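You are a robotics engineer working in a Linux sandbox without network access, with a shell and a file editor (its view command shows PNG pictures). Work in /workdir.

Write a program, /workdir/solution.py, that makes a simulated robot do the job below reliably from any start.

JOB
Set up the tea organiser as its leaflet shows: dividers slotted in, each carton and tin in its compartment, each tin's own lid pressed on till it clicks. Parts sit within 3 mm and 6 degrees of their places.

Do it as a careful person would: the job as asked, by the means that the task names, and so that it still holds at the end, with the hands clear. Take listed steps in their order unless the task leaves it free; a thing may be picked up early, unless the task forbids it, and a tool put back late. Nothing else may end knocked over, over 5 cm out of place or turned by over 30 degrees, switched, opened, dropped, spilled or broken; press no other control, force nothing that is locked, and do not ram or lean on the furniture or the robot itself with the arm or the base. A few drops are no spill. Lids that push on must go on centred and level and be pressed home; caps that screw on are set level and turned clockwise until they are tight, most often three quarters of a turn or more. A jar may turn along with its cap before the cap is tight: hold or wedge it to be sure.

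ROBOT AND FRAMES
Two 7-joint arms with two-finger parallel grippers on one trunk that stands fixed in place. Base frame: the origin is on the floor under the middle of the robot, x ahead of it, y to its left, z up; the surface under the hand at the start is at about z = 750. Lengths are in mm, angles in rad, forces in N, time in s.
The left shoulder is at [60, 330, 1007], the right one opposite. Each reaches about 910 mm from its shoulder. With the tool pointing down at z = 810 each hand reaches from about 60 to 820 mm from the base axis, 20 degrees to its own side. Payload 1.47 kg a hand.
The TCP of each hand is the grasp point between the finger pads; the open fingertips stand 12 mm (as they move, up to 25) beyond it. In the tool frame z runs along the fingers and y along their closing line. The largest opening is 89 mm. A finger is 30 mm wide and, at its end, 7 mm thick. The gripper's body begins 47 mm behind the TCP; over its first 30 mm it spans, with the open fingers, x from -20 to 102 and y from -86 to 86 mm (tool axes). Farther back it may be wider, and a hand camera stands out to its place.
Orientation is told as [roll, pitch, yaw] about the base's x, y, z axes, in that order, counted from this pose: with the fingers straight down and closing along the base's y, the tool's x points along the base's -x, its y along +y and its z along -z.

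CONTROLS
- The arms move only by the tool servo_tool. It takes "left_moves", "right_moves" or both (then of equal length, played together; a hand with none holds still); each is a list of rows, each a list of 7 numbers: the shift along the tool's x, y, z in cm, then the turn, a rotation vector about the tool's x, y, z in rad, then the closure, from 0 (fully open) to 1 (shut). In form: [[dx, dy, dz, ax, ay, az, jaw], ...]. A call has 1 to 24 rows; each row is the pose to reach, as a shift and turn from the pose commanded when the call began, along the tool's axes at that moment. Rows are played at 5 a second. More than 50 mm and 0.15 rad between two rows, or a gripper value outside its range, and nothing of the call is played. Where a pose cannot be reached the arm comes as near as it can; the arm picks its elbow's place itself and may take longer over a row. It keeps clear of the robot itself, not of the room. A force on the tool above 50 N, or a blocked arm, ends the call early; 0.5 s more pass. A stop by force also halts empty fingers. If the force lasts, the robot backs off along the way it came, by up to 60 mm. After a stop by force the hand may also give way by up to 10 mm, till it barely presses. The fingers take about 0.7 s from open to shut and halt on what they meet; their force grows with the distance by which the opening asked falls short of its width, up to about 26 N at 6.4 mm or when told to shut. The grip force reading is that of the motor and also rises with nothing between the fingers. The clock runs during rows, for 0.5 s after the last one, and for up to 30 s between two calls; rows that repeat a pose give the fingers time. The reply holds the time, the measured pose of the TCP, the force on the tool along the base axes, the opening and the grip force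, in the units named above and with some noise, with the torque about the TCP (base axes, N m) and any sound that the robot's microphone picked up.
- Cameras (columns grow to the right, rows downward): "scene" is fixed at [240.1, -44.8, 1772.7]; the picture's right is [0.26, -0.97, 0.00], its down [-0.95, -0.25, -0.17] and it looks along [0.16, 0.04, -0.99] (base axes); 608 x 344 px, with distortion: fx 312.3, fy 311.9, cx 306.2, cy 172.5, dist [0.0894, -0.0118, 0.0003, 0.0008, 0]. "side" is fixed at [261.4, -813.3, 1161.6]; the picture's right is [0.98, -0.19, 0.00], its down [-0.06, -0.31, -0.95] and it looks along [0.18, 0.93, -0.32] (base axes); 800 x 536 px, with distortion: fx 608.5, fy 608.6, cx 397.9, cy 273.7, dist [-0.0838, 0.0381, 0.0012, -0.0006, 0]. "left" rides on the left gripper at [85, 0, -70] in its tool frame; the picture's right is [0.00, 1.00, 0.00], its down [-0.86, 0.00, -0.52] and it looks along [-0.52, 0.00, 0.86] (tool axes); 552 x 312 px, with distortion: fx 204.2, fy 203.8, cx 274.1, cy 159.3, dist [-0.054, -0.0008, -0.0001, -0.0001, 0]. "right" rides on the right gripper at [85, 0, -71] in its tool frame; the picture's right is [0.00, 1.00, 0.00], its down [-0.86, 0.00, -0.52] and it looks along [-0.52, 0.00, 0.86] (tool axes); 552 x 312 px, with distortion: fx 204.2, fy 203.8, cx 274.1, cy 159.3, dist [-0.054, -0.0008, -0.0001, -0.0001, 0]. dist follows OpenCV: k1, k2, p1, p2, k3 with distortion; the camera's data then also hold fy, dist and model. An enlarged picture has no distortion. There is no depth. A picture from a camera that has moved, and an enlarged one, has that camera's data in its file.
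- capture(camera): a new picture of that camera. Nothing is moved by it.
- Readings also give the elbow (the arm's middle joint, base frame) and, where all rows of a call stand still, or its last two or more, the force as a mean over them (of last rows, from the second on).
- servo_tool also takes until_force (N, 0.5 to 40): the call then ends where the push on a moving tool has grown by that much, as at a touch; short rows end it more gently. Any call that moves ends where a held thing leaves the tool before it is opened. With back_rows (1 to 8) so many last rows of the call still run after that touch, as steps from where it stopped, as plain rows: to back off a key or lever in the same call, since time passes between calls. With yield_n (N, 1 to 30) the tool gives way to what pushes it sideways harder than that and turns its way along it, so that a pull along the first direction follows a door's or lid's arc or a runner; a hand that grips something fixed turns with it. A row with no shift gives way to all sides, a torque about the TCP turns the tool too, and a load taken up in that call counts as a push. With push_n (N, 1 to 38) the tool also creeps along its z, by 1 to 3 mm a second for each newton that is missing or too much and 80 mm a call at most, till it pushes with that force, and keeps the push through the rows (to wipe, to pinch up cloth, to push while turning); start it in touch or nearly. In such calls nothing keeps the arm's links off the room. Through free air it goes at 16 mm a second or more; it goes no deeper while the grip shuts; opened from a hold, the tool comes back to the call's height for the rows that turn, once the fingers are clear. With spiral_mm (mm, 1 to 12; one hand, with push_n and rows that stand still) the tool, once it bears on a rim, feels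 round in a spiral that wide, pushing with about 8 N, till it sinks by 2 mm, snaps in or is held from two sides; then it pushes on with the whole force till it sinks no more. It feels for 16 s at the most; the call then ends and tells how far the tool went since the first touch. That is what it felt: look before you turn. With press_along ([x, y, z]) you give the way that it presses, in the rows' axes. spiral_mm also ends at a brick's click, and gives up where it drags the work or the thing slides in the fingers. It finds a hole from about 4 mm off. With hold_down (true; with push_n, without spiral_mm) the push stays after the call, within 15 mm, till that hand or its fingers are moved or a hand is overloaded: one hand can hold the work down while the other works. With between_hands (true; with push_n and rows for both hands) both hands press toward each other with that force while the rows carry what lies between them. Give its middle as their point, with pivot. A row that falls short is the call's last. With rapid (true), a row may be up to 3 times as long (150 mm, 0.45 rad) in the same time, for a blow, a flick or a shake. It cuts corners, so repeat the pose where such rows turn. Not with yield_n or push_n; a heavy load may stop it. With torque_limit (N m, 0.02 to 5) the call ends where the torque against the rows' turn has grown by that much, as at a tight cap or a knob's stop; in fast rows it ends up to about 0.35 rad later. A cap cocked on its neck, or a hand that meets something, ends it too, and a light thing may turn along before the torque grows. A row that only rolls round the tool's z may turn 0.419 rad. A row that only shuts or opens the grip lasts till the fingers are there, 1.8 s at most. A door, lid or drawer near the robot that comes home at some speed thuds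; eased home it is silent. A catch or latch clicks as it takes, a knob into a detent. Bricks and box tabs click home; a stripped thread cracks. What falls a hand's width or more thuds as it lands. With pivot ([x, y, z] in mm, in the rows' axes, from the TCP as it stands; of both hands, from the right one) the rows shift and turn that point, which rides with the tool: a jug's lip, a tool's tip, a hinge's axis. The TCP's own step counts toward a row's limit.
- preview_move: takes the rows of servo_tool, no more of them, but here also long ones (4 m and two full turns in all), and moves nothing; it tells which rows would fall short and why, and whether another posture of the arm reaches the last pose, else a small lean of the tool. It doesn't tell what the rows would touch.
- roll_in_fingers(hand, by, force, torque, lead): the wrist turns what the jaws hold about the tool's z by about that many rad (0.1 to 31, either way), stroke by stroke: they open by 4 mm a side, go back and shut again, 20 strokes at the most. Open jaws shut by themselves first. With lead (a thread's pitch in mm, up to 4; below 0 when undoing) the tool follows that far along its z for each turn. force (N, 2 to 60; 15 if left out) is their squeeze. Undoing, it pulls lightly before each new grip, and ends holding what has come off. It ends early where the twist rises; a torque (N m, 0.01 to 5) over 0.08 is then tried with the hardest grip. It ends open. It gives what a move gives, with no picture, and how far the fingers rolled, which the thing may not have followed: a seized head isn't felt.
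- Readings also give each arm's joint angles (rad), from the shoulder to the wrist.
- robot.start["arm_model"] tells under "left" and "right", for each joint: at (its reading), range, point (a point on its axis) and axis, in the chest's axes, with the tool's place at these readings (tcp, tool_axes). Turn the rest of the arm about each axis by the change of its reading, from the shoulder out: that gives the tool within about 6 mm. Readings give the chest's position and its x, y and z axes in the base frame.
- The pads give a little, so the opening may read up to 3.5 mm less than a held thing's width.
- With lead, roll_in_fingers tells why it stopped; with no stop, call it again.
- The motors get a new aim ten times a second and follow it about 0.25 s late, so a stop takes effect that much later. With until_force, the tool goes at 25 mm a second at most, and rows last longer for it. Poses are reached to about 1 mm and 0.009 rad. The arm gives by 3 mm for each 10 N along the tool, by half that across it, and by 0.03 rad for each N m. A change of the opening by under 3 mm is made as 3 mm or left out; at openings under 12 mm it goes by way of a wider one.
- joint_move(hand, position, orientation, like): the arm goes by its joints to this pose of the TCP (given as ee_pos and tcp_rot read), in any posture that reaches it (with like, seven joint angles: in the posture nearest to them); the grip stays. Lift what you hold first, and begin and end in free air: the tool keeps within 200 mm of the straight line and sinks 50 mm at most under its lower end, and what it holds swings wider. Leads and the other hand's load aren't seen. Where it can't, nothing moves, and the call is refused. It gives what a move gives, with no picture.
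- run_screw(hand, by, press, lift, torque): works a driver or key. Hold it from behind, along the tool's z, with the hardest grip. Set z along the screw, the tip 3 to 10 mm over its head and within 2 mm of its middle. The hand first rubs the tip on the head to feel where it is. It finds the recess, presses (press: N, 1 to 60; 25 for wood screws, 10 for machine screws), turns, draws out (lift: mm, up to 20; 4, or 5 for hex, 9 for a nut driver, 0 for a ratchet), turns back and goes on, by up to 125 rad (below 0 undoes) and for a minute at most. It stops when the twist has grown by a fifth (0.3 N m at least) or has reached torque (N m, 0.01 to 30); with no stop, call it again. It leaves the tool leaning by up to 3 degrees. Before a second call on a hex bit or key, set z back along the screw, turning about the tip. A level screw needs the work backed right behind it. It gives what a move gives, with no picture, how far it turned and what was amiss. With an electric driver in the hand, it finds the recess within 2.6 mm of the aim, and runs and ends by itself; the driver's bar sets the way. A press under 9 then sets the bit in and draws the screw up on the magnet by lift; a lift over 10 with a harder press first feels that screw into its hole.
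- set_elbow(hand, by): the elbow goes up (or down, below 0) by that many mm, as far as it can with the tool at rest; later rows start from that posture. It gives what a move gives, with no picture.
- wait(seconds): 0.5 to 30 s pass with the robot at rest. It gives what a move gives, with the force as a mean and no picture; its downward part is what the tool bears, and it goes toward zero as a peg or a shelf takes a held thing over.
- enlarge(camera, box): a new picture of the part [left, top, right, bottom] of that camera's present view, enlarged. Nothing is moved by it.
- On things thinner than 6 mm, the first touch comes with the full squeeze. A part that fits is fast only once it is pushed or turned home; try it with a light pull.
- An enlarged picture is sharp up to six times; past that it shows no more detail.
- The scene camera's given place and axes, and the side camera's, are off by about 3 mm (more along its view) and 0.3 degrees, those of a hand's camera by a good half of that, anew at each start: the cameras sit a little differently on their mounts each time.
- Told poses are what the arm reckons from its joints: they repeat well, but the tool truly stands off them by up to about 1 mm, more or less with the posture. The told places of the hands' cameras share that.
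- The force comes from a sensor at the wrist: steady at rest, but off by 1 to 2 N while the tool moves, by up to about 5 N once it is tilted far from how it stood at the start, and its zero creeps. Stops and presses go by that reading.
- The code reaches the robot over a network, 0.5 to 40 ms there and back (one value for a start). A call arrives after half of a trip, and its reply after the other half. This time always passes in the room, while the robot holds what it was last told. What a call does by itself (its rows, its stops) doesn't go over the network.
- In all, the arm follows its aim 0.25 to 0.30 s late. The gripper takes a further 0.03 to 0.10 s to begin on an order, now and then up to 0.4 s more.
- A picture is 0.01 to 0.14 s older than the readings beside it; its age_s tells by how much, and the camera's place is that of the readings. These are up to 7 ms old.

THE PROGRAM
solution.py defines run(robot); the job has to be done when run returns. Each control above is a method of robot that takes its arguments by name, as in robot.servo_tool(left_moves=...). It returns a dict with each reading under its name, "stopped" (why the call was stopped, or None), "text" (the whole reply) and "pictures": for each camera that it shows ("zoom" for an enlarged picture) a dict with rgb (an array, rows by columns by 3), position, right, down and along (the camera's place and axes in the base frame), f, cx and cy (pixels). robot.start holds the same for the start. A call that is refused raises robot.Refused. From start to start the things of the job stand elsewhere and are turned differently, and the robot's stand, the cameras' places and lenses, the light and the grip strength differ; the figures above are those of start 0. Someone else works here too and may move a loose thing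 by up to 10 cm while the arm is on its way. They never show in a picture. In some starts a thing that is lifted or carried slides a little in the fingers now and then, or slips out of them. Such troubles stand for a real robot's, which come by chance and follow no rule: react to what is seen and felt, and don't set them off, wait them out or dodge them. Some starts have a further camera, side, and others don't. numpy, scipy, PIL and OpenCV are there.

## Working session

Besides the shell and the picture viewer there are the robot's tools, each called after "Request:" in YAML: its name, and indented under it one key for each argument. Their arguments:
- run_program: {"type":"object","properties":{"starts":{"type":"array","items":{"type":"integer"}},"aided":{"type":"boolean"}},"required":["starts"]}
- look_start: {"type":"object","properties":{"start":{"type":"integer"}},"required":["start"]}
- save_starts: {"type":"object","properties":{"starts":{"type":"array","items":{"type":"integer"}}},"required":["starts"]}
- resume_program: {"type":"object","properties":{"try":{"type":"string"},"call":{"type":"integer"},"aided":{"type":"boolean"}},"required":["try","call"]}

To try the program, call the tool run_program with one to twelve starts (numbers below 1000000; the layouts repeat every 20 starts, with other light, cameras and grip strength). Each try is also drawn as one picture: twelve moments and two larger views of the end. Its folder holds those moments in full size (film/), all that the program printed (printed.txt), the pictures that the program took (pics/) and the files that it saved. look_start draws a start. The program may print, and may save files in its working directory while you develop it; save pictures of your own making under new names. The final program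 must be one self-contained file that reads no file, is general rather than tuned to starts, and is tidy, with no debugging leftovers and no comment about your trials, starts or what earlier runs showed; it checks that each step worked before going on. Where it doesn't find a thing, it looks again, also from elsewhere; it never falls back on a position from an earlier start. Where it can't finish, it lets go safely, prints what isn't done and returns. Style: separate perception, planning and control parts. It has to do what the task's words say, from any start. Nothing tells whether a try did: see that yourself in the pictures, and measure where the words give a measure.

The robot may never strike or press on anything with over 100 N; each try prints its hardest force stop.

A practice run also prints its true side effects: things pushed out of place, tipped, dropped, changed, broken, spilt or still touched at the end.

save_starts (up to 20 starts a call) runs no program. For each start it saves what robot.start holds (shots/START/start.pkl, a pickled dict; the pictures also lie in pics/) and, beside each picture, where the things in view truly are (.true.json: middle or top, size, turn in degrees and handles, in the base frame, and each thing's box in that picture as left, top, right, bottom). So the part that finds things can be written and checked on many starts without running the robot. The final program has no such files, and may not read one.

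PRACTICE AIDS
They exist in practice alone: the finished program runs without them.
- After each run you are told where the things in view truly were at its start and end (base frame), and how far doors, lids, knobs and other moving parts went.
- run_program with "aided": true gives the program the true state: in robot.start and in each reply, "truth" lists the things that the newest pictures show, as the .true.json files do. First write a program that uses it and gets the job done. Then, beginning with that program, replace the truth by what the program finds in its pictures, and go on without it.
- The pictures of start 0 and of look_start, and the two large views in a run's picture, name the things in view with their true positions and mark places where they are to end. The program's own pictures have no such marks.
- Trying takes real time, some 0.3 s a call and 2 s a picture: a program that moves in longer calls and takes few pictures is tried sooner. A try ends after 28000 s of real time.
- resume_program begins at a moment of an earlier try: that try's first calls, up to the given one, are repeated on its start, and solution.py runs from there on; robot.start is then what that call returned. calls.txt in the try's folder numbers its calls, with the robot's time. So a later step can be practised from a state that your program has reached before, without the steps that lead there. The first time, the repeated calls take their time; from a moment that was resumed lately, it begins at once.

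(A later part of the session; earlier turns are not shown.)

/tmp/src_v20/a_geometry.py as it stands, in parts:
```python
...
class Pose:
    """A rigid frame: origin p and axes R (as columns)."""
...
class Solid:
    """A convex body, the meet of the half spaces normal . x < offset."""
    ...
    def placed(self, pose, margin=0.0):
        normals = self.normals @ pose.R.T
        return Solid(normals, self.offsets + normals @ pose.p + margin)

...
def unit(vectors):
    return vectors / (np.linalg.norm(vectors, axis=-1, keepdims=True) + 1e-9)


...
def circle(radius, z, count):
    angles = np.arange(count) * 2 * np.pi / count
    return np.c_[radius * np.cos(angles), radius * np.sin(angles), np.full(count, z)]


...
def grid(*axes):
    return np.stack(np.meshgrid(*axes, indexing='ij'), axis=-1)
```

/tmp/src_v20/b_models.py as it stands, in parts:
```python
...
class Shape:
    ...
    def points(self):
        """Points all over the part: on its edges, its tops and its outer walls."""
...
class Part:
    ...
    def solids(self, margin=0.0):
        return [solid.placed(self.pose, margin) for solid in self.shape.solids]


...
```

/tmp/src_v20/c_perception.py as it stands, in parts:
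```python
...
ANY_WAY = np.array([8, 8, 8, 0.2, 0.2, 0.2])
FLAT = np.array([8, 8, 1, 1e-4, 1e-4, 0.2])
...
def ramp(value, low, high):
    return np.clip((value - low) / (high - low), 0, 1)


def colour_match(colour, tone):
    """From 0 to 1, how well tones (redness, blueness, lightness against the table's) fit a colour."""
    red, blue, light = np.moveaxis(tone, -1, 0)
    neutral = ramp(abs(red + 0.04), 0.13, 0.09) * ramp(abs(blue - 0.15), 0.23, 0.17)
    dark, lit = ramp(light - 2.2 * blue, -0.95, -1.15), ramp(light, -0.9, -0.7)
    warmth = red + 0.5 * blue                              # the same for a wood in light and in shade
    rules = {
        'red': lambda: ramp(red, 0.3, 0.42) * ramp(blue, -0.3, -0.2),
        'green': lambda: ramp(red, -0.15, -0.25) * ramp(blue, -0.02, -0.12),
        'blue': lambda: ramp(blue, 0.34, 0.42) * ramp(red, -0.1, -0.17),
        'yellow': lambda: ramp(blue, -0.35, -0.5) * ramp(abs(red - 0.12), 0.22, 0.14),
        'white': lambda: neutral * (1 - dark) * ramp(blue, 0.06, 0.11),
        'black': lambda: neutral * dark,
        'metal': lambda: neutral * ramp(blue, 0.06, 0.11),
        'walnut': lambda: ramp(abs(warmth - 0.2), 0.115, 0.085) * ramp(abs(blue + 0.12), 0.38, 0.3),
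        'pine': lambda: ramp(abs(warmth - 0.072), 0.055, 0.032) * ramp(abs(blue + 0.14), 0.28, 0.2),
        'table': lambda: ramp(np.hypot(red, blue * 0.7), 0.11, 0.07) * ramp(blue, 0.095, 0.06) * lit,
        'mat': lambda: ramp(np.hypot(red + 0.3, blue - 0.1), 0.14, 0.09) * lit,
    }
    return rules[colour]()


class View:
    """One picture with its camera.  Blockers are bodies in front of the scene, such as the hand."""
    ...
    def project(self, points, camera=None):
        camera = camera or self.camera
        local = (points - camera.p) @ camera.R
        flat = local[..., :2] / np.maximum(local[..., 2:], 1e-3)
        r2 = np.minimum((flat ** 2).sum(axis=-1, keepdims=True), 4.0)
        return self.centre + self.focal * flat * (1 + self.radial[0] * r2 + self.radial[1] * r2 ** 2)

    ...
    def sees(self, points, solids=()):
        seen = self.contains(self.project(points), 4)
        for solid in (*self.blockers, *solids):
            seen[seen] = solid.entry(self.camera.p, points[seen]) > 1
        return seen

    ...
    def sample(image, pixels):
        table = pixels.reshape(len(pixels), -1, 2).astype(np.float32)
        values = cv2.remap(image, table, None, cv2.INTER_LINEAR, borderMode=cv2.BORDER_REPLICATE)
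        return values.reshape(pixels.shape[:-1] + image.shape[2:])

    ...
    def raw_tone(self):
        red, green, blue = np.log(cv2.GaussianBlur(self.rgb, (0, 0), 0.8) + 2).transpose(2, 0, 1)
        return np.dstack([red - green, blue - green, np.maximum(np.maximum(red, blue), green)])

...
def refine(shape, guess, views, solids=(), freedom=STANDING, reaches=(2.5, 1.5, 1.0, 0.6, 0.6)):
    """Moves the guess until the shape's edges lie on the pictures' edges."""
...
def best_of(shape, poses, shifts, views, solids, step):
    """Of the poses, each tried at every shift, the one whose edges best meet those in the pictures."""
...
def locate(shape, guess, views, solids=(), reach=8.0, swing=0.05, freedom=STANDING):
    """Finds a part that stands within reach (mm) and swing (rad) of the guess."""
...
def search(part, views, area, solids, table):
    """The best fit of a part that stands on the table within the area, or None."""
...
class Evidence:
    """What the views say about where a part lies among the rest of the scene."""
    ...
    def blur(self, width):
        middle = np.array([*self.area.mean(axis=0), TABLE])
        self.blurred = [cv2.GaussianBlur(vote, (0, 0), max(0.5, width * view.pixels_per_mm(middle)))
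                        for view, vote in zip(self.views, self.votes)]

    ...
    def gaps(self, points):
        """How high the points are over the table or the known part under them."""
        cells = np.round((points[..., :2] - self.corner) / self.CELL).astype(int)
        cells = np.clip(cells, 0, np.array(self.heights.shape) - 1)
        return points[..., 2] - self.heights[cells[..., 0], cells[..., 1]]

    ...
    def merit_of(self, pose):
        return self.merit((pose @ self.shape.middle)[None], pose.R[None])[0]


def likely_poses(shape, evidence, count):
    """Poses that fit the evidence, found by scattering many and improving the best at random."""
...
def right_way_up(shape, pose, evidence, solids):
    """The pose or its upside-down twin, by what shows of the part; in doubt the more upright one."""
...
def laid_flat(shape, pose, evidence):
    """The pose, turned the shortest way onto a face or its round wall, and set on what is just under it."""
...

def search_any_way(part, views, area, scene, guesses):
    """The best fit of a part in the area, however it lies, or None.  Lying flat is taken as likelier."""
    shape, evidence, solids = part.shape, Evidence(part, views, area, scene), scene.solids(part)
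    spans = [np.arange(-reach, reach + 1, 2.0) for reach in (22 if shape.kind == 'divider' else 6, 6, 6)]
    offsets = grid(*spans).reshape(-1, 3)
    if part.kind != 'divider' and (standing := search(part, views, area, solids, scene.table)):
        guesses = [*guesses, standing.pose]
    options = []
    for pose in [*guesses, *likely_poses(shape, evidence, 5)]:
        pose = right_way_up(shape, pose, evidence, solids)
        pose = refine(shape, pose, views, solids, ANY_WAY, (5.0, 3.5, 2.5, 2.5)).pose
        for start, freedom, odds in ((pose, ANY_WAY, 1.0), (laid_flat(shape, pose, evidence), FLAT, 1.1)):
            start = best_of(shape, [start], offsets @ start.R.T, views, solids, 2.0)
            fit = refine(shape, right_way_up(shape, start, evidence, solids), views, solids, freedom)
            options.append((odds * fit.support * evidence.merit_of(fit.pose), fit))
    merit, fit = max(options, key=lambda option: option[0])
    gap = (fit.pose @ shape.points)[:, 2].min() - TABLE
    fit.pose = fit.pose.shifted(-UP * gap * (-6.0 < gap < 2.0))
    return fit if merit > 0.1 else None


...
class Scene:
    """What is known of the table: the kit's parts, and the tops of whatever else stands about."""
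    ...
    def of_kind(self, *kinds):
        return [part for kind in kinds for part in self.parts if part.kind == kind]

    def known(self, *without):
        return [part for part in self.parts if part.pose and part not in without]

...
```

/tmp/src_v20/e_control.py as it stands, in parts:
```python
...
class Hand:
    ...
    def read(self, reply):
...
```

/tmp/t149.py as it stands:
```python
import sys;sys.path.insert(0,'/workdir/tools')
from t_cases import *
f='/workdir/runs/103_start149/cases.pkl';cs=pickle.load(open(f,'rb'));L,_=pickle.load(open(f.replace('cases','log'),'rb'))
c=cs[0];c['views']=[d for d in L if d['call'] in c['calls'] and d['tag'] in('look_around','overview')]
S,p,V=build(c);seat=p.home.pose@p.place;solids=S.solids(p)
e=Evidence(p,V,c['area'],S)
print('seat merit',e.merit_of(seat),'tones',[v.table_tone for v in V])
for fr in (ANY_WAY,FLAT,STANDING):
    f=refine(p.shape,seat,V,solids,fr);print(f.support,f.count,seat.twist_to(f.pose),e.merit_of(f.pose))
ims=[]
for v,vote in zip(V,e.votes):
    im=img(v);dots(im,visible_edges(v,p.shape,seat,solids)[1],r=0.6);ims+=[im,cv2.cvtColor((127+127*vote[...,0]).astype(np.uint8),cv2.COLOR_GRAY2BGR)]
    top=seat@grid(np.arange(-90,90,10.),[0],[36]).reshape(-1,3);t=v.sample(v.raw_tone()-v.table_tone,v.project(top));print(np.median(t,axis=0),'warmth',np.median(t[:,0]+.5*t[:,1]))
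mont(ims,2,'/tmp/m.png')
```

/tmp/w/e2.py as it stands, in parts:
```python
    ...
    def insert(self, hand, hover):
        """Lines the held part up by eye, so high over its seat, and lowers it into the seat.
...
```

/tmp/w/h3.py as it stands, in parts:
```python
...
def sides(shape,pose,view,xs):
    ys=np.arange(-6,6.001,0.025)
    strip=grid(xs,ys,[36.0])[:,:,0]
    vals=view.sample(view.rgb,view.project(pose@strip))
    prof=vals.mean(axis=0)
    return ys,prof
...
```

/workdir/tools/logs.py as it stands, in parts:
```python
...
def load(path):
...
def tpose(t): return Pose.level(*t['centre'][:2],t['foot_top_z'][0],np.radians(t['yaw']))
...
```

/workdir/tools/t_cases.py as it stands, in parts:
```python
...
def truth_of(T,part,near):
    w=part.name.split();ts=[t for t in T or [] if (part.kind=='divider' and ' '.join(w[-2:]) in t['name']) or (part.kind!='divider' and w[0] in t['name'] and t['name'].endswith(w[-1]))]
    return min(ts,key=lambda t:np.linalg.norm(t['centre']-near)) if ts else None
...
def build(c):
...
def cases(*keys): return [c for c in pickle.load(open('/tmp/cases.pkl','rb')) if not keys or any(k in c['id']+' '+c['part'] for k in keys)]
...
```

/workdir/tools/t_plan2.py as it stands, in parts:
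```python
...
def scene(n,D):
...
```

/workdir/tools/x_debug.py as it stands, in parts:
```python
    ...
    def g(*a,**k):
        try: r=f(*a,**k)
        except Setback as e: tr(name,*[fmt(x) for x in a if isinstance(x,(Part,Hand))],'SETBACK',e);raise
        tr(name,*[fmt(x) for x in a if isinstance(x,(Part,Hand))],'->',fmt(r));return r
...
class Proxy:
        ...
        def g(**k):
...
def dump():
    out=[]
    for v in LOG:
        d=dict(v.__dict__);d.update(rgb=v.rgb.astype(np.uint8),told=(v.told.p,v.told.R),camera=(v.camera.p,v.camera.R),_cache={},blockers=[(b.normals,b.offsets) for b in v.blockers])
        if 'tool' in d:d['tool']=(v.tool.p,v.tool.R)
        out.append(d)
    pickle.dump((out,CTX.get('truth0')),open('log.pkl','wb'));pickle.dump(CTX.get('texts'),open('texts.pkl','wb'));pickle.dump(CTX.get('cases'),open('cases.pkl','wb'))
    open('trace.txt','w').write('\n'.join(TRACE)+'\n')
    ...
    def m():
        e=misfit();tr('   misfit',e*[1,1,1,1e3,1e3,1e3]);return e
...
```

```bash
cd /workdir && cp /tmp/bash_jobs.1000/c81e71926167/stdout /tmp/div_base.txt; wc -l /tmp/div_base.txt; grep -E "^XX" /tmp/div_base.txt | cut -c1-150; tail -3 /tmp/div_base.txt; echo; grep -E "^  " /tmp/div_base.txt | grep -E "MER (0\.[0-2]|-)" | cut -c1-150
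```

```text
150 /tmp/div_base.txt
XX 033_start42:168 right short divider NONE inside=True
XX 033_start42:209 right short divider err [ 0.8 -1.   5. ] tilt 87/90 top -7 yaw 83 7s SUP 0.76 n 179 MER 0.26 nv 3
XX 033_start42:224 right short divider err [0.1 0.4 2.5] tilt 90/90 top -7 yaw 83 7s SUP 0.94 n 162 MER 0.25 nv 3
XX 033_start42:231 right short divider err [ 0.2 -0.   2.9] tilt 90/90 top -7 yaw 83 8s SUP 0.96 n 184 MER 0.30 nv 3
XX 033_start42:238 right short divider err [-0.2  0.7  4.5] tilt 90/90 top -7 yaw 83 7s SUP 0.86 n 163 MER 0.37 nv 3
XX 033_start42:266 right short divider NONE inside=True
XX 033_start42:277 right short divider err [-32.3 430.8  44. ] tilt 122/90 top -175 yaw 83 16s SUP 0.52 n 370 MER 0.30 nv 7
XX 033_start42:284 right short divider err [ 0.3 -0.4  3. ] tilt 90/90 top 173 yaw 83 7s SUP 0.88 n 180 MER 0.25 nv 3
XX 033_start42:291 right short divider err [ 0.3 -0.   2.6] tilt 96/90 top 173 yaw 83 7s SUP 0.95 n 88 MER 0.32 nv 3
XX 052_start87:78 long divider NONE inside=True
XX 052_start87:89 long divider err [-58.3 424.4  44.5] tilt 129/11 top 151 yaw -97 18s SUP 0.39 n 439 MER 0.29 nv 7
XX 052_start87:96 long divider err [ 1.6 -1.1  4.7] tilt 15/11 top -140 yaw -97 9s SUP 0.67 n 538 MER 0.26 nv 3
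XX 052_start88:91 long divider err [ 1.1  0.3 -0.4] tilt 69/62 top -177 yaw -87 9s SUP 0.77 n 420 MER 1.19 nv 3
XX 052_start88:105 long divider err [ 0.1  0.4 -1.3] tilt 71/62 top -178 yaw -87 7s SUP 0.84 n 348 MER 1.24 nv 3
XX 052_start88:112 long divider err [1.1 0.6 1.1] tilt 70/62 top -177 yaw -87 7s SUP 0.77 n 435 MER 1.19 nv 3
XX 052_start88:119 long divider err [ 0.6 -0.2 -1.5] tilt 73/62 top -178 yaw -87 7s SUP 0.82 n 356 MER 1.21 nv 3
XX 052_start88:126 long divider err [ 0.4 -0.1  0.9] tilt 70/62 top -178 yaw -87 8s SUP 0.81 n 394 MER 1.21 nv 3
XX 052_start88:133 long divider err [ 1.4 -0.1 -0.8] tilt 71/62 top -177 yaw -87 7s SUP 0.83 n 363 MER 1.19 nv 3
XX 052_start88:140 long divider err [-0.5 -0.6 -0.9] tilt 69/62 top -177 yaw -87 8s SUP 0.83 n 359 MER 1.20 nv 3
XX 052_start89:79 long divider NONE inside=True
XX 052_start89:90 long divider NONE inside=True
XX 052_start89:97 long divider err [ 0.9 -0.5  3. ] tilt 11/11 top -121 yaw -88 9s SUP 0.69 n 543 MER 0.21 nv 3
XX 052_start89:235 left short divider err [-1.3 -0.3 -0.7] tilt 90/78 top -172 yaw -82 6s SUP 0.91 n 274 MER 1.33 nv 3
XX 052_start89:249 left short divider err [-1.9 -0.2  1.3] tilt 90/78 top -172 yaw -82 6s SUP 0.85 n 256 MER 1.30 nv 3
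XX 052_start89:270 left short divider err [-1.1 -0.5  1.5] tilt 90/78 top -171 yaw -82 7s SUP 0.83 n 288 MER 1.30 nv 3
XX 052_start89:277 left short divider err [-1.4 -0.5 -1.2] tilt 90/78 top -172 yaw -82 6s SUP 0.87 n 275 MER 1.30 nv 3
XX 052_start89:284 left short divider err [-0.7 -0.9 -1. ] tilt 90/78 top -171 yaw -82 6s SUP 0.86 n 305 MER 1.34 nv 3
XX 052_start89:291 left short divider err [-2.1  0.2 -0.3] tilt 90/78 top -172 yaw -82 6s SUP 0.85 n 230 MER 1.31 nv 3
XX 052_start90:79 long divider NONE inside=True
XX 052_start90:90 long divider NONE inside=True
XX 052_start90:97 long divider err [ 1.2 -1.9  2.3] tilt 14/11 top -112 yaw -92 8s SUP 0.71 n 533 MER 0.21 nv 3
XX 052_start91:78 long divider err [-0.5 25.   6.2] tilt 13/12 top -88 yaw -88 8s SUP 0.81 n 508 MER 0.17 nv 3
XX 053_start88:60 long divider err [-1.  -0.8 -0.9] tilt 69/62 top -177 yaw -87 8s SUP 0.86 n 369 MER 1.12 nv 3
XX 054_start88:60 long divider err [-0.8 -0.2 -1.2] tilt 69/62 top -177 yaw -87 7s SUP 0.89 n 368 MER 1.10 nv 3
XX 056_start88:60 long divider err [-0.8 -0.5 -1.3] tilt 69/62 top -177 yaw -87 10s SUP 0.85 n 367 MER 1.09 nv 3
XX 057_start89:60 left short divider err [-0.2 -0.3  0.8] tilt 90/78 top -172 yaw -82 8s SUP 0.82 n 278 MER 1.17 nv 3
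XX 066_start131:159 right short divider NONE inside=True
XX 066_start131:170 right short divider NONE inside=True
XX 103_start149:66 long divider NONE inside=True
XX 103_start149:78 long divider NONE inside=True
XX 103_start149:88 long divider NONE inside=True
XX 103_start149:97 long divider NONE inside=True
XX 103_start149:109 long divider NONE inside=True
XX 103_start149:117 long divider NONE inside=True
2:from t_cases import *
5:    for f in sorted(glob.glob('/workdir/runs/*/cases.pkl')):
9:        L,_=pickle.load(open(f.replace('cases','log'),'rb'))

   024_start0:64 long divider err [ 0.3 -0.  -0.5] tilt 12/11 top 82 yaw -97 8s SUP 0.98 n 535 MER 0.26 nv 3
   024_start1:64 long divider err [-0.2 -1.4 -0.8] tilt 7/8 top -5 yaw -95 8s SUP 0.89 n 401 MER 0.23 nv 3
   024_start1:211 right short divider err [ 0.1 -0.3  0. ] tilt 0/0 top 111 yaw 0 7s SUP 0.78 n 398 MER 0.18 nv 3
   028_start23:64 long divider err [ 0.3  0.4 -0.2] tilt 0/0 top -122 yaw -86 8s SUP 0.98 n 410 MER 0.25 nv 3
   033_start42:179 right short divider err [0.2 0.2 0. ] tilt 0/0 top -128 yaw 90 17s SUP 0.92 n 938 MER 0.14 nv 7
   033_start42:186 right short divider err [0.3 0.4 0. ] tilt 0/0 top 112 yaw 90 8s SUP 0.94 n 398 MER 0.28 nv 3
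   033_start42:245 right short divider err [ 0.2 -0.2  1.3] tilt 92/90 top 173 yaw 83 7s SUP 0.93 n 165 MER 0.04 nv 3
   033_start42:252 right short divider err [ 0.3 -0.7  0.5] tilt 90/90 top 173 yaw 83 8s SUP 0.50 n 107 MER 0.01 nv 3
   036_start44:77 long divider err [ 0.  -0.2 -0.5] tilt 0/0 top 114 yaw -98 7s SUP 0.92 n 410 MER 0.29 nv 3
   051_start86:127 right short divider err [0.1 0.6 0. ] tilt 0/0 top -104 yaw -90 9s SUP 0.95 n 400 MER 0.22 nv 3
   052_start88:77 long divider err [ 0.2 -0.2  0. ] tilt 0/0 top -54 yaw -87 10s SUP 0.91 n 459 MER 0.17 nv 3
   052_start92:77 long divider err [0.2 0.7 0.2] tilt 11/11 top -93 yaw -93 10s SUP 0.97 n 512 MER 0.11 nv 3
   052_start92:99 long divider err [-0.2  0.1 -0.1] tilt 11/11 top -90 yaw -91 10s SUP 0.94 n 512 MER 0.18 nv 3
   052_start92:121 long divider err [-2.2  0.5  0.1] tilt 13/11 top -63 yaw -92 9s SUP 0.83 n 507 MER 0.16 nv 3
   052_start92:147 long divider err [-0.3 -0.   0. ] tilt 0/0 top -175 yaw 0 8s SUP 0.92 n 507 MER 0.26 nv 3
   080_start100:203 long divider err [ 0.2 -0.7  0. ] tilt 0/0 top -143 yaw -90 10s SUP 0.92 n 527 MER 0.27 nv 3
```

```bash
cd /workdir && cat > /tmp/tside.py <<'E'
import sys;sys.path.insert(0,'/workdir/tools')
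from t_cases import *
import matplotlib
E
python3 -c "import matplotlib" 2>&1; cat > /tmp/tside.py <<'E'
import sys;sys.path.insert(0,'/workdir/tools')
from t_cases import *
seen=set();A=[];B=[]
for c in cases('divider'):
    S,p,V=build(c)
    if len(V)!=3: continue
    seat=p.home.pose@p.place;t=truth_of(c['truth'],p,seat@p.shape.middle)
    if not t or np.linalg.norm(t['centre']-seat@p.shape.middle)>2.5 or t['tilt']>1: continue
    key=c['id'].split(':')[0]+p.name
    if key in seen: continue
    seen.add(key);solids=S.solids(p);L=p.shape.size[0]/2-8;a=[];b=[]
    for v in V:
        tone=v.raw_tone()-v.table_tone
        for sd in(-1,1):
            pts=seat@grid(np.arange(-L,L,4.),[sd*2.6],np.arange(6,31,4.)).reshape(-1,3)
            if unit(v.camera.p-seat.p)@seat.R[:,1]*sd<0.2: continue
            pts=pts[v.sees(pts,solids)]
            if len(pts)>20: a.append(v.sample(tone,v.project(pts)))
        o=S.organiser.pose
        pts=np.vstack([o@grid(np.arange(-90,91,5.),np.arange(-58,59,5.),[6.1]).reshape(-1,3),o@grid(np.arange(-90,91,5.),[-62.4,62.4],np.arange(10,40,5.)).reshape(-1,3)])
        pts=pts[v.sees(pts,solids+[s.placed(seat,3) for s in p.shape.solids])];b.append(v.sample(tone,v.project(pts)))
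    if not a: continue
    a=np.vstack(a);b=np.vstack(b);A.append(a);B.append(b)
    print(c['id'],p.name[:5],'side',np.median(a,0).round(2),'w %.2f'%np.median(a[:,0]+.5*a[:,1]),'org',np.median(b,0).round(2),'w %.2f'%np.median(b[:,0]+.5*b[:,1]))
im=np.zeros((500,1000,3),np.uint8)
for X,col in((np.vstack(B),(60,60,255)),(np.vstack(A),(0,255,255))):
    X=X[np.random.default_rng(0).permutation(len(X))[:6000]]
    for r,b,l in X:
        cv2.circle(im,(int(100+r*600),int(100-b*500)),0,col);cv2.circle(im,(int(600+(r+.5*b)*900),int(-l*150)),0,col)
for k in range(6): cv2.line(im,(100+60*k,0),(100+60*k,500),(60,60,60));cv2.line(im,(0,100+50*k),(500,100+50*k),(60,60,60));cv2.line(im,(600+90*k,0),(600+90*k,500),(60,60,60))
cv2.imwrite('/tmp/m.png',im)
E
python3 /tmp/tside.py
```

```text
Traceback (most recent call last):
  File "<string>", line 1, in <module>
    import matplotlib
ModuleNotFoundError: No module named 'matplotlib'
103_start149:66 long  side [ 0.26 -0.31 -0.95] w 0.11 org [ 0.21  0.01 -0.64] w 0.21
```

View /tmp/m.png

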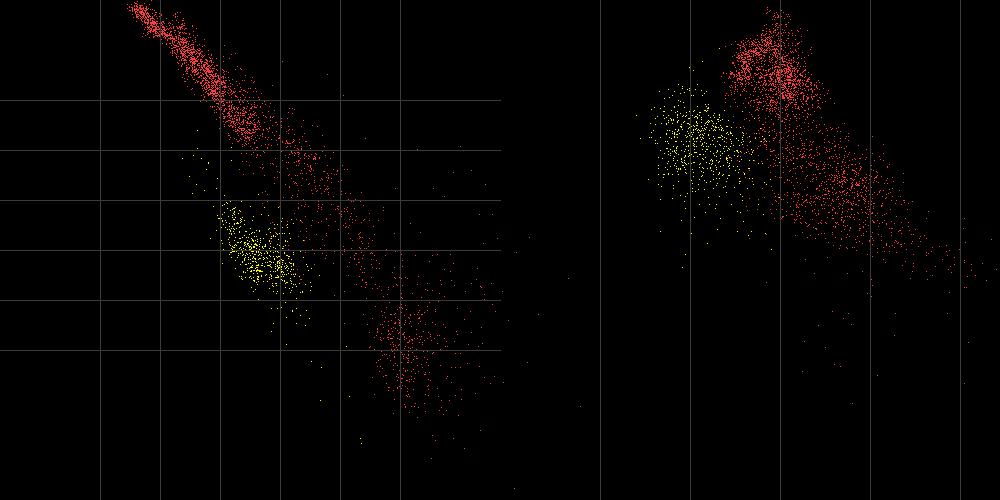

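```bash
cd /workdir && cat > tools/t_side.py <<'E'
import sys,glob;sys.path.insert(0,'/workdir/tools')
from logs import *
out={}
for f in sorted(glob.glob('/workdir/runs/0[3-9]*/log.pkl')+glob.glob('/workdir/runs/1*/log.pkl'))[::-1]:
    st=f.split('/')[-2].split('_')[1]
    if st in out or len(out)>=40: continue
    try: L,_=pickle.load(open(f,'rb'))
    except Exception: continue
    a=[];b=[]
    for d in L:
        if d['tag']!='look_around' or not d.get('truth') or d['table_tone'] is None: continue
        T=d['truth'];o=[t for t in T if t['name']=='tea organiser'];dv=[t for t in T if t['name']=='long divider']
        if not o or not dv or np.linalg.norm(np.array(o[0]['centre'])+(0,0,3)-dv[0]['centre'])>2: continue
        if any(np.linalg.norm(np.array(t['centre'][:2])-o[0]['centre'][:2])<90 for t in T if t['name'].split()[-1] in('carton','tin','lid')): continue
        shorts=[t for t in T if t['name']=='short divider' and np.linalg.norm(np.array(t['centre'][:2])-o[0]['centre'][:2])<60]
        v=View.__new__(View);v.__dict__.update(d);v._cache={};v.camera=Pose(*d['camera']);v.rgb=d['rgb'].astype(np.float32);v.blockers=[Solid(*x) for x in d['blockers']]
        S=Scene();O=S.organiser.pose=tpose(o[0]);D=S.of_kind('divider')[:3 if shorts else 1]
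        O=S.organiser.pose=locate(S.organiser.shape,O,[v]).pose
        for p in D: p.pose=O@p.place
        tone=v.raw_tone()-v.table_tone
        for p in D[:1 if len(shorts)<2 else 3]:
            solids=[s for q in S.known(p) for s in q.solids(2)];Ln=p.shape.size[0]/2-8
            for sd in(-1,1):
                pts=p.pose@grid(np.arange(-Ln,Ln,4.),[sd*2.6],np.arange(8,29,4.)).reshape(-1,3)
                if unit(v.camera.p-p.pose.p)@p.pose.R[:,1]*sd<0.25: continue
                pts=pts[v.sees(pts,solids)]
                if len(pts)>20: a.append(v.sample(tone,v.project(pts)))
        pts=np.vstack([O@grid(np.arange(-90,91,5.),np.arange(-58,59,5.),[6.1]).reshape(-1,3),O@grid(np.arange(-90,91,5.),[-62.4,62.4],np.arange(10,40,5.)).reshape(-1,3)])
        pts=pts[v.sees(pts,S.organiser.solids(-.25)+[s for q in D for s in q.solids(3)])];b.append(v.sample(tone,v.project(pts)))
    if a:
        a=np.vstack(a);b=np.vstack(b);out[st]=(a,b)
        print(st,'side',np.median(a,0).round(2),'w %.2f'%np.median(a[:,0]+.5*a[:,1]),'pine %.2f wal %.2f'%(colour_match('pine',a).mean(),colour_match('walnut',a).mean()),'| org',np.median(b,0).round(2),'pine %.2f wal %.2f'%(colour_match('pine',b).mean(),colour_match('walnut',b).mean()),flush=True)
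pickle.dump(out,open('/tmp/sides.pkl','wb'))
im=np.zeros((600,700,3),np.uint8)
for X,col in((np.vstack([b for a,b in out.values()]),(60,60,255)),(np.vstack([a for a,b in out.values()]),(0,255,255))):
    X=X[np.random.default_rng(0).permutation(len(X))[:9000]]
    for r,b,l in X: cv2.circle(im,(int(50+r*800),int(150-b*600)),0,col)
for k in range(9): cv2.line(im,(50+80*k,0),(50+80*k,600),(60,60,60));cv2.line(im,(0,150+60*k),(700,150+60*k),(60,60,60))
cv2.imwrite('/tmp/m.png',im)
E
time python3 tools/t_side.py
```

```text
start149 side [ 0.27 -0.3  -0.91] w 0.12 pine 0.43 wal 0.74 | org [ 0.2   0.02 -0.6 ] pine 0.00 wal 0.84
start58 side [ 0.27 -0.35 -0.7 ] w 0.10 pine 0.47 wal 0.38 | org [ 0.2   0.03 -0.5 ] pine 0.00 wal 0.85
start137 side [ 0.31 -0.4  -0.81] w 0.10 pine 0.33 wal 0.40 | org [ 0.19  0.04 -0.52] pine 0.00 wal 0.84
start136 side [ 0.29 -0.41 -0.95] w 0.08 pine 0.31 wal 0.22 | org [ 0.2   0.03 -0.69] pine 0.00 wal 0.78
start82 side [ 0.3  -0.43 -1.02] w 0.08 pine 0.21 wal 0.22 | org [ 0.2   0.02 -0.77] pine 0.00 wal 0.77
start35 side [ 0.29 -0.37 -1.15] w 0.10 pine 0.37 wal 0.40 | org [ 0.19  0.   -0.86] pine 0.00 wal 0.87
start100 side [ 0.28 -0.35 -0.86] w 0.09 pine 0.48 wal 0.42 | org [ 0.18  0.05 -0.61] pine 0.00 wal 0.83
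start81 side [ 0.27 -0.34 -0.81] w 0.10 pine 0.47 wal 0.47 | org [ 0.19  0.03 -0.68] pine 0.00 wal 0.88
start131 side [ 0.32 -0.46 -1.04] w 0.10 pine 0.17 wal 0.23 | org [ 0.21 -0.   -0.7 ] pine 0.00 wal 0.77
start94 side [ 0.32 -0.44 -1.02] w 0.09 pine 0.21 wal 0.22 | org [ 0.2   0.   -0.72] pine 0.00 wal 0.79
start93 side [ 0.32 -0.39 -1.25] w 0.11 pine 0.33 wal 0.43 | org [ 0.2   0.02 -0.92] pine 0.00 wal 0.80
start121 side [ 0.33 -0.45 -1.04] w 0.10 pine 0.21 wal 0.27 | org [ 0.2   0.04 -0.73] pine 0.00 wal 0.78
start120 side [ 0.29 -0.36 -1.05] w 0.10 pine 0.41 wal 0.44 | org [ 0.18  0.03 -0.71] pine 0.00 wal 0.89
start89 side [ 0.35 -0.49 -1.07] w 0.10 pine 0.10 wal 0.25 | org [ 0.22 -0.01 -0.74] pine 0.00 wal 0.81
start88 side [ 0.3  -0.38 -1.2 ] w 0.11 pine 0.26 wal 0.45 | org [ 0.21 -0.01 -0.94] pine 0.00 wal 0.76
start92 side [ 0.27 -0.33 -0.89] w 0.10 pine 0.41 wal 0.47 | org [ 0.19  0.04 -0.58] pine 0.00 wal 0.86
start91 side [ 0.29 -0.4  -0.92] w 0.10 pine 0.33 wal 0.30 | org [ 0.23 -0.04 -0.7 ] pine 0.00 wal 0.80
start90 side [ 0.3  -0.38 -1.15] w 0.11 pine 0.23 wal 0.45 | org [ 0.19  0.03 -0.81] pine 0.00 wal 0.79
start87 side [ 0.29 -0.39 -0.99] w 0.10 pine 0.27 wal 0.44 | org [ 0.2   0.02 -0.74] pine 0.01 wal 0.83
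start86 side [ 0.33 -0.47 -1.2 ] w 0.10 pine 0.12 wal 0.26 | org [ 0.22 -0.03 -1.01] pine 0.00 wal 0.76
start85 side [ 0.29 -0.41 -0.97] w 0.09 pine 0.34 wal 0.24 | org [ 0.19  0.02 -0.64] pine 0.00 wal 0.84
start84 side [ 0.26 -0.34 -0.85] w 0.09 pine 0.56 wal 0.28 | org [ 0.19  0.03 -0.65] pine 0.00 wal 0.84
start83 side [ 0.26 -0.33 -0.87] w 0.09 pine 0.54 wal 0.42 | org [ 0.19  0.03 -0.68] pine 0.00 wal 0.85
start80 side [ 0.23 -0.27 -0.71] w 0.09 pine 0.66 wal 0.41 | org [ 0.18  0.03 -0.57] pine 0.00 wal 0.92
start79 side [ 0.26 -0.35 -0.96] w 0.09 pine 0.53 wal 0.25 | org [ 0.19  0.04 -0.71] pine 0.00 wal 0.82
start78 side [ 0.25 -0.31 -0.86] w 0.10 pine 0.58 wal 0.46 | org [ 0.19  0.04 -0.64] pine 0.00 wal 0.89
start77 side [ 0.25 -0.32 -0.69] w 0.09 pine 0.60 wal 0.35 | org [ 0.18  0.04 -0.52] pine 0.00 wal 0.87
start76 side [ 0.32 -0.46 -1.08] w 0.09 pine 0.26 wal 0.13 | org [ 0.19  0.03 -0.7 ] pine 0.00 wal 0.83
start75 side [ 0.27 -0.34 -1.11] w 0.09 pine 0.43 wal 0.35 | org [ 0.2   0.02 -0.94] pine 0.00 wal 0.85
start70 side [ 0.29 -0.37 -1.1 ] w 0.11 pine 0.37 wal 0.49 | org [ 0.2   0.01 -0.77] pine 0.00 wal 0.83
start68 side [ 0.28 -0.35 -1.13] w 0.10 pine 0.42 wal 0.45 | org [ 0.2  -0.   -0.81] pine 0.00 wal 0.85
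start67 side [ 0.29 -0.35 -1.14] w 0.11 pine 0.31 wal 0.57 | org [ 0.19  0.03 -0.84] pine 0.00 wal 0.86
start66 side [ 0.23 -0.27 -0.75] w 0.09 pine 0.65 wal 0.44 | org [ 0.18  0.05 -0.58] pine 0.00 wal 0.95
start65 side [ 0.35 -0.49 -1.1 ] w 0.09 pine 0.18 wal 0.19 | org [ 0.18  0.04 -0.7 ] pine 0.00 wal 0.78
start64 side [ 0.26 -0.33 -0.92] w 0.10 pine 0.56 wal 0.47 | org [ 0.18  0.05 -0.64] pine 0.00 wal 0.88
start63 side [ 0.27 -0.34 -0.96] w 0.10 pine 0.48 wal 0.48 | org [ 0.19  0.02 -0.68] pine 0.00 wal 0.87
start62 side [ 0.31 -0.39 -1.06] w 0.10 pine 0.20 wal 0.40 | org [ 0.2   0.02 -0.82] pine 0.00 wal 0.80
start61 side [ 0.27 -0.33 -0.87] w 0.10 pine 0.42 wal 0.51 | org [ 0.19  0.04 -0.67] pine 0.00 wal 0.84
start60 side [ 0.25 -0.31 -0.74] w 0.09 pine 0.58 wal 0.36 | org [ 0.19  0.03 -0.61] pine 0.00 wal 0.89
start59 side [ 0.25 -0.31 -0.81] w 0.10 pine 0.51 wal 0.44 | org [ 0.18  0.05 -0.59] pine 0.00 wal 0.87
real	1m3.092s
user	0m59.402s
sys	0m1.879s
```

View /tmp/m.png

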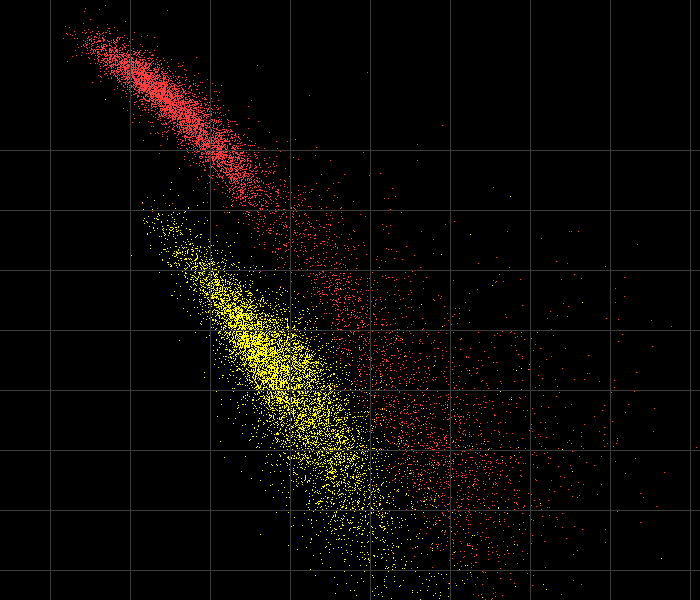

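```bash
cd /workdir && python3 - <<'E'
p='src/c_perception.py';s=open(p).read()
s=s.replace("""    warmth = red + 0.5 * blue                              # the same for a wood in light and in shade
""","""    warmth = red + 0.5 * blue                              # the same for a wood in light and in shade
    glow = 0.04 * ramp(blue, -0.1, -0.25)                  # what pine gains in the shade of walnut walls
""")
s=s.replace("""        'pine': lambda: ramp(abs(warmth - 0.072), 0.055, 0.032) * ramp(abs(blue + 0.14), 0.28, 0.2),
""","""        'pine': lambda: ramp(abs(warmth - glow / 2 - 0.072) - glow / 2, 0.055, 0.032)
        * ramp(abs(blue + 0.28), 0.42, 0.34),
""")
open(p,'w').write(s)
E
cat > /tmp/ts.py <<'E'
import sys;sys.path.insert(0,'/workdir/tools')
from logs import *
o=pickle.load(open('/tmp/sides.pkl','rb'))
print(np.array([[colour_match('pine',a).mean(),colour_match('pine',b).mean()] for a,b in o.values()]).T.round(2))
E
python3 /tmp/ts.py; python3 /tmp/t149.py | head -4; grep -n "pine\|\.colour\b" src/[c-f]*.py | head -40
```

```text
[[0.9  0.93 0.94 0.79 0.79 0.94 0.97 0.94 0.89 0.89 0.83 0.84 0.93 0.86 0.83 0.87 0.93 0.75 0.87 0.76 0.94 0.97 0.92 0.93 0.97 0.95 0.97 0.9  0.84 0.91 0.9  0.9  0.89 0.83 0.95 0.93 0.8  0.88 0.93
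  0.86]
 [0.   0.01 0.   0.01 0.01 0.01 0.   0.   0.   0.02 0.   0.   0.   0.   0.   0.01 0.   0.01 0.02 0.02 0.01 0.   0.   0.   0.01 0.   0.   0.   0.   0.   0.02 0.   0.   0.   0.   0.01 0.01 0.01 0.02
  0.01]]
seat merit -0.2283819559904982 tones [array([ 0.095, -0.26 ,  4.892], dtype=float32), array([ 0.095, -0.26 ,  4.892], dtype=float32), array([ 0.095, -0.26 ,  4.892], dtype=float32)]
0.9716312056737588 282 [-0.     0.14  -0.597  0.007  0.001 -0.002] -0.23279521087044386
0.9787234042553191 282 [ 0.    -0.103 -0.575  0.     0.    -0.002] -0.23018700814117526
0.975177304964539 282 [ 0.    -0.103 -0.574  0.     0.    -0.002] -0.23019569990026037
src/c_perception.py:28:    glow = 0.04 * ramp(blue, -0.1, -0.25)                  # what pine gains in the shade of walnut walls
src/c_perception.py:38:        'pine': lambda: ramp(abs(warmth - glow / 2 - 0.072) - glow / 2, 0.055, 0.032)
src/c_perception.py:114:        mask = self.mask(part.colour)
src/c_perception.py:407:        wall = plan_view(views, [view.mask(part.colour) for view in views], covers, xs, ys, levels[0])
src/c_perception.py:440:        matching += weights @ view.sample(view.mask(part.colour), view.project(points))
src/c_perception.py:511:        colours = [part.colour, 'metal'] if part.kind == 'tin' else [part.colour]
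src/c_perception.py:520:        self.takes_tint = part.colour == 'white'
src/c_perception.py:540:                own *= 1 - view.silhouette(other.solids()[1:]) * view.mask(other.colour)
src/f_job.py:127:        for part in sorted(standing, key=lambda part: part.colour == 'white'):
src/f_job.py:129:            if part.colour == 'white':            # so is much else, such as cups and leaflets
```

View /tmp/m.png

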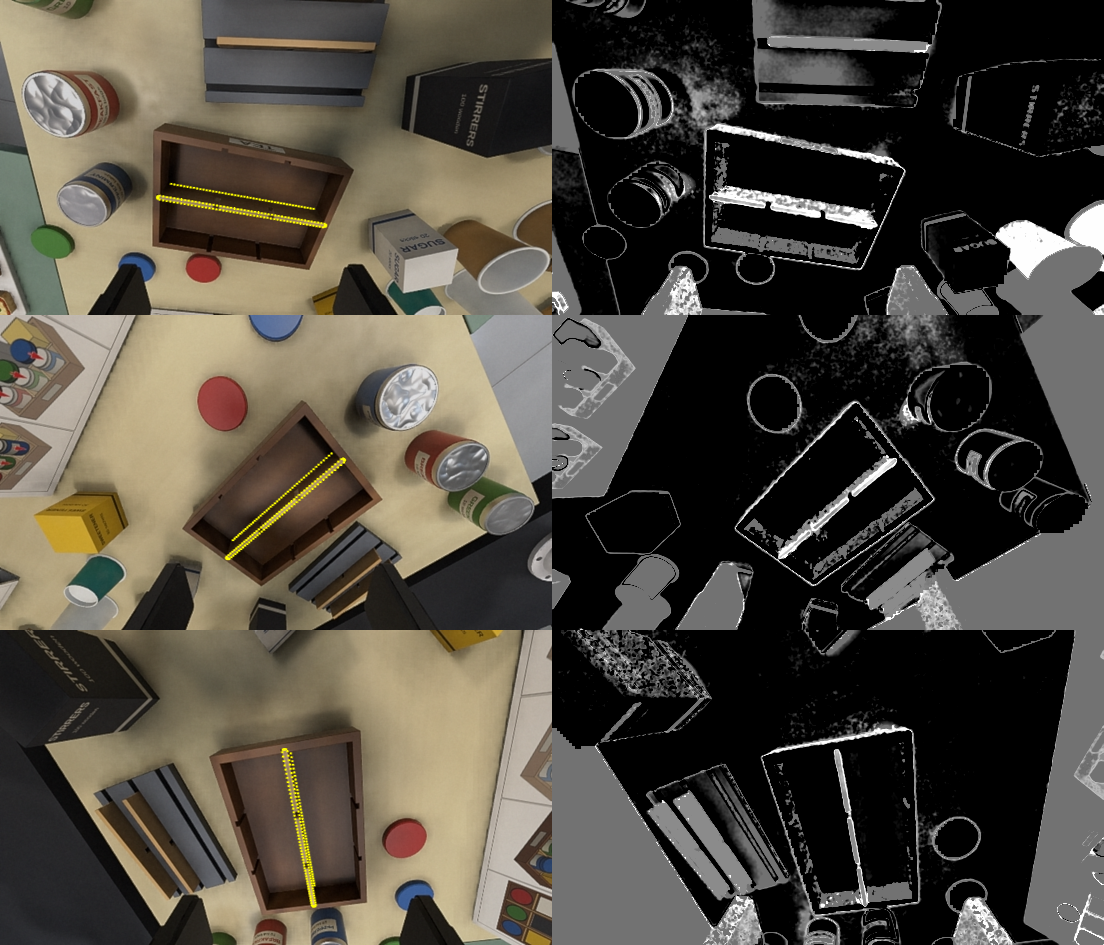

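```bash
cd /workdir && cat >> /tmp/t149.py <<'E'
e.blur(e.spacing/5);print('spacing',e.spacing,'merit',e.merit_of(seat))
for v in V:
    sd=np.sign((v.camera.p-seat.p)@seat.R[:,1]);print(unit(v.camera.p-seat.p)@seat.R[:,1])
    for z in (6,14,22,30):
        t=v.sample(v.raw_tone()-v.table_tone,v.project(seat@grid(np.arange(-80,80,5.),[2.5*sd],[z]).reshape(-1,3)));m=np.median(t,0);print('  ',z,m,'w %.2f'%(m[0]+m[1]/2))
pts=seat@p.shape.middle+e.points@seat.R.T;g=e.gaps(pts);print('sink',0.15*np.clip(-g-1.5,0,10).mean(),g.min())
E
python3 /tmp/t149.py | tail -17
```

```text
spacing 11.701851705321399 merit 0.1254957596203166
-0.4199381823717421
   6 [ 0.258 -0.306 -1.118] w 0.11
   14 [ 0.254 -0.317 -1.008] w 0.10
   22 [ 0.231 -0.246 -0.888] w 0.11
   30 [ 0.218 -0.254 -0.777] w 0.09
0.30912453342098895
   6 [ 0.299 -0.284 -1.056] w 0.16
   14 [ 0.303 -0.337 -0.991] w 0.13
   22 [ 0.295 -0.326 -0.87 ] w 0.13
   30 [ 0.244 -0.311 -0.658] w 0.09
0.07706236051897612
   6 [ 0.138  0.052 -0.616] w 0.16
   14 [ 0.163 -0.009 -0.648] w 0.16
   22 [ 0.181 -0.072 -0.612] w 0.14
   30 [ 0.161 -0.099 -0.45 ] w 0.11
sink 0.051760563380276646 -29.999999999997613
```

```bash
cd /workdir && python3 - <<'E'
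p='src/c_perception.py';s=open(p).read()
s=s.replace("""    glow = 0.04 * ramp(blue, -0.1, -0.25)                  # what pine gains in the shade of walnut walls
""","""    glow = 0.04 * ramp(blue, -0.1, -0.25)                  # what pine gains in the shade of walnut walls
    ruddy = ramp(warmth - glow, 0.097, 0.123)
""")
s=s.replace("""        'walnut': lambda: ramp(abs(warmth - 0.2), 0.115, 0.085) * ramp(abs(blue + 0.12), 0.38, 0.3),
        'pine': lambda: ramp(abs(warmth - glow / 2 - 0.072) - glow / 2, 0.055, 0.032)
        * ramp(abs(blue + 0.28), 0.42, 0.34),
""","""        'walnut': lambda: ruddy * ramp(warmth, 0.315, 0.285) * ramp(abs(blue + 0.12), 0.38, 0.3),
        'pine': lambda: (1 - ruddy) * ramp(warmth, 0.017, 0.04) * ramp(abs(blue + 0.28), 0.42, 0.34),
""")
old=s[s.index("def search_any_way("):s.index("    merit, fit = max(options")]
new='''def search_any_way(part, views, area, scene, guesses):
    """The best fit of a part in the area, however it lies, or None.  Lying flat is taken as likelier.
    A divider on edge shows little of its colour, so at a guess its whole outline is proof enough."""
    shape, evidence, solids = part.shape, Evidence(part, views, area, scene), scene.solids(part)
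    spans = [np.arange(-reach, reach + 1, 2.0) for reach in (22 if shape.kind == 'divider' else 6, 6, 6)]
    offsets = grid(*spans).reshape(-1, 3)
    if part.kind != 'divider' and (standing := search(part, views, area, solids, scene.table)):
        guesses = [*guesses, standing.pose]
    options = []
    for guess in [*guesses, *likely_poses(shape, evidence, 5)]:
        pose = right_way_up(shape, guess, evidence, solids)
        pose = refine(shape, pose, views, solids, ANY_WAY, (5.0, 3.5, 2.5, 2.5)).pose
        for start, freedom, odds in ((pose, ANY_WAY, 1.0), (laid_flat(shape, pose, evidence), FLAT, 1.1)):
            start = best_of(shape, [start], offsets @ start.R.T, views, solids, 2.0)
            fit = refine(shape, right_way_up(shape, start, evidence, solids), views, solids, freedom)
            outlined = part.kind == 'divider' and guess in guesses and fit.support > 0.85 and fit.count > 200
            options.append((odds * fit.support * max(evidence.merit_of(fit.pose), 0.3 * outlined), fit))
'''
s=s.replace(old,new)
open(p,'w').write(s)
E
python3 /tmp/t149.py | grep spacing; export OMP_NUM_THREADS=1; timeout 1500 python3 tools/t_cases.py -a divider > /tmp/div_new.txt 2>&1; echo done
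```

```text
spacing 11.701851705321399 merit 0.27226266299067586
Still running in the background as job /tmp/bash_jobs.1000/59027b83714f (pid 32111).
```

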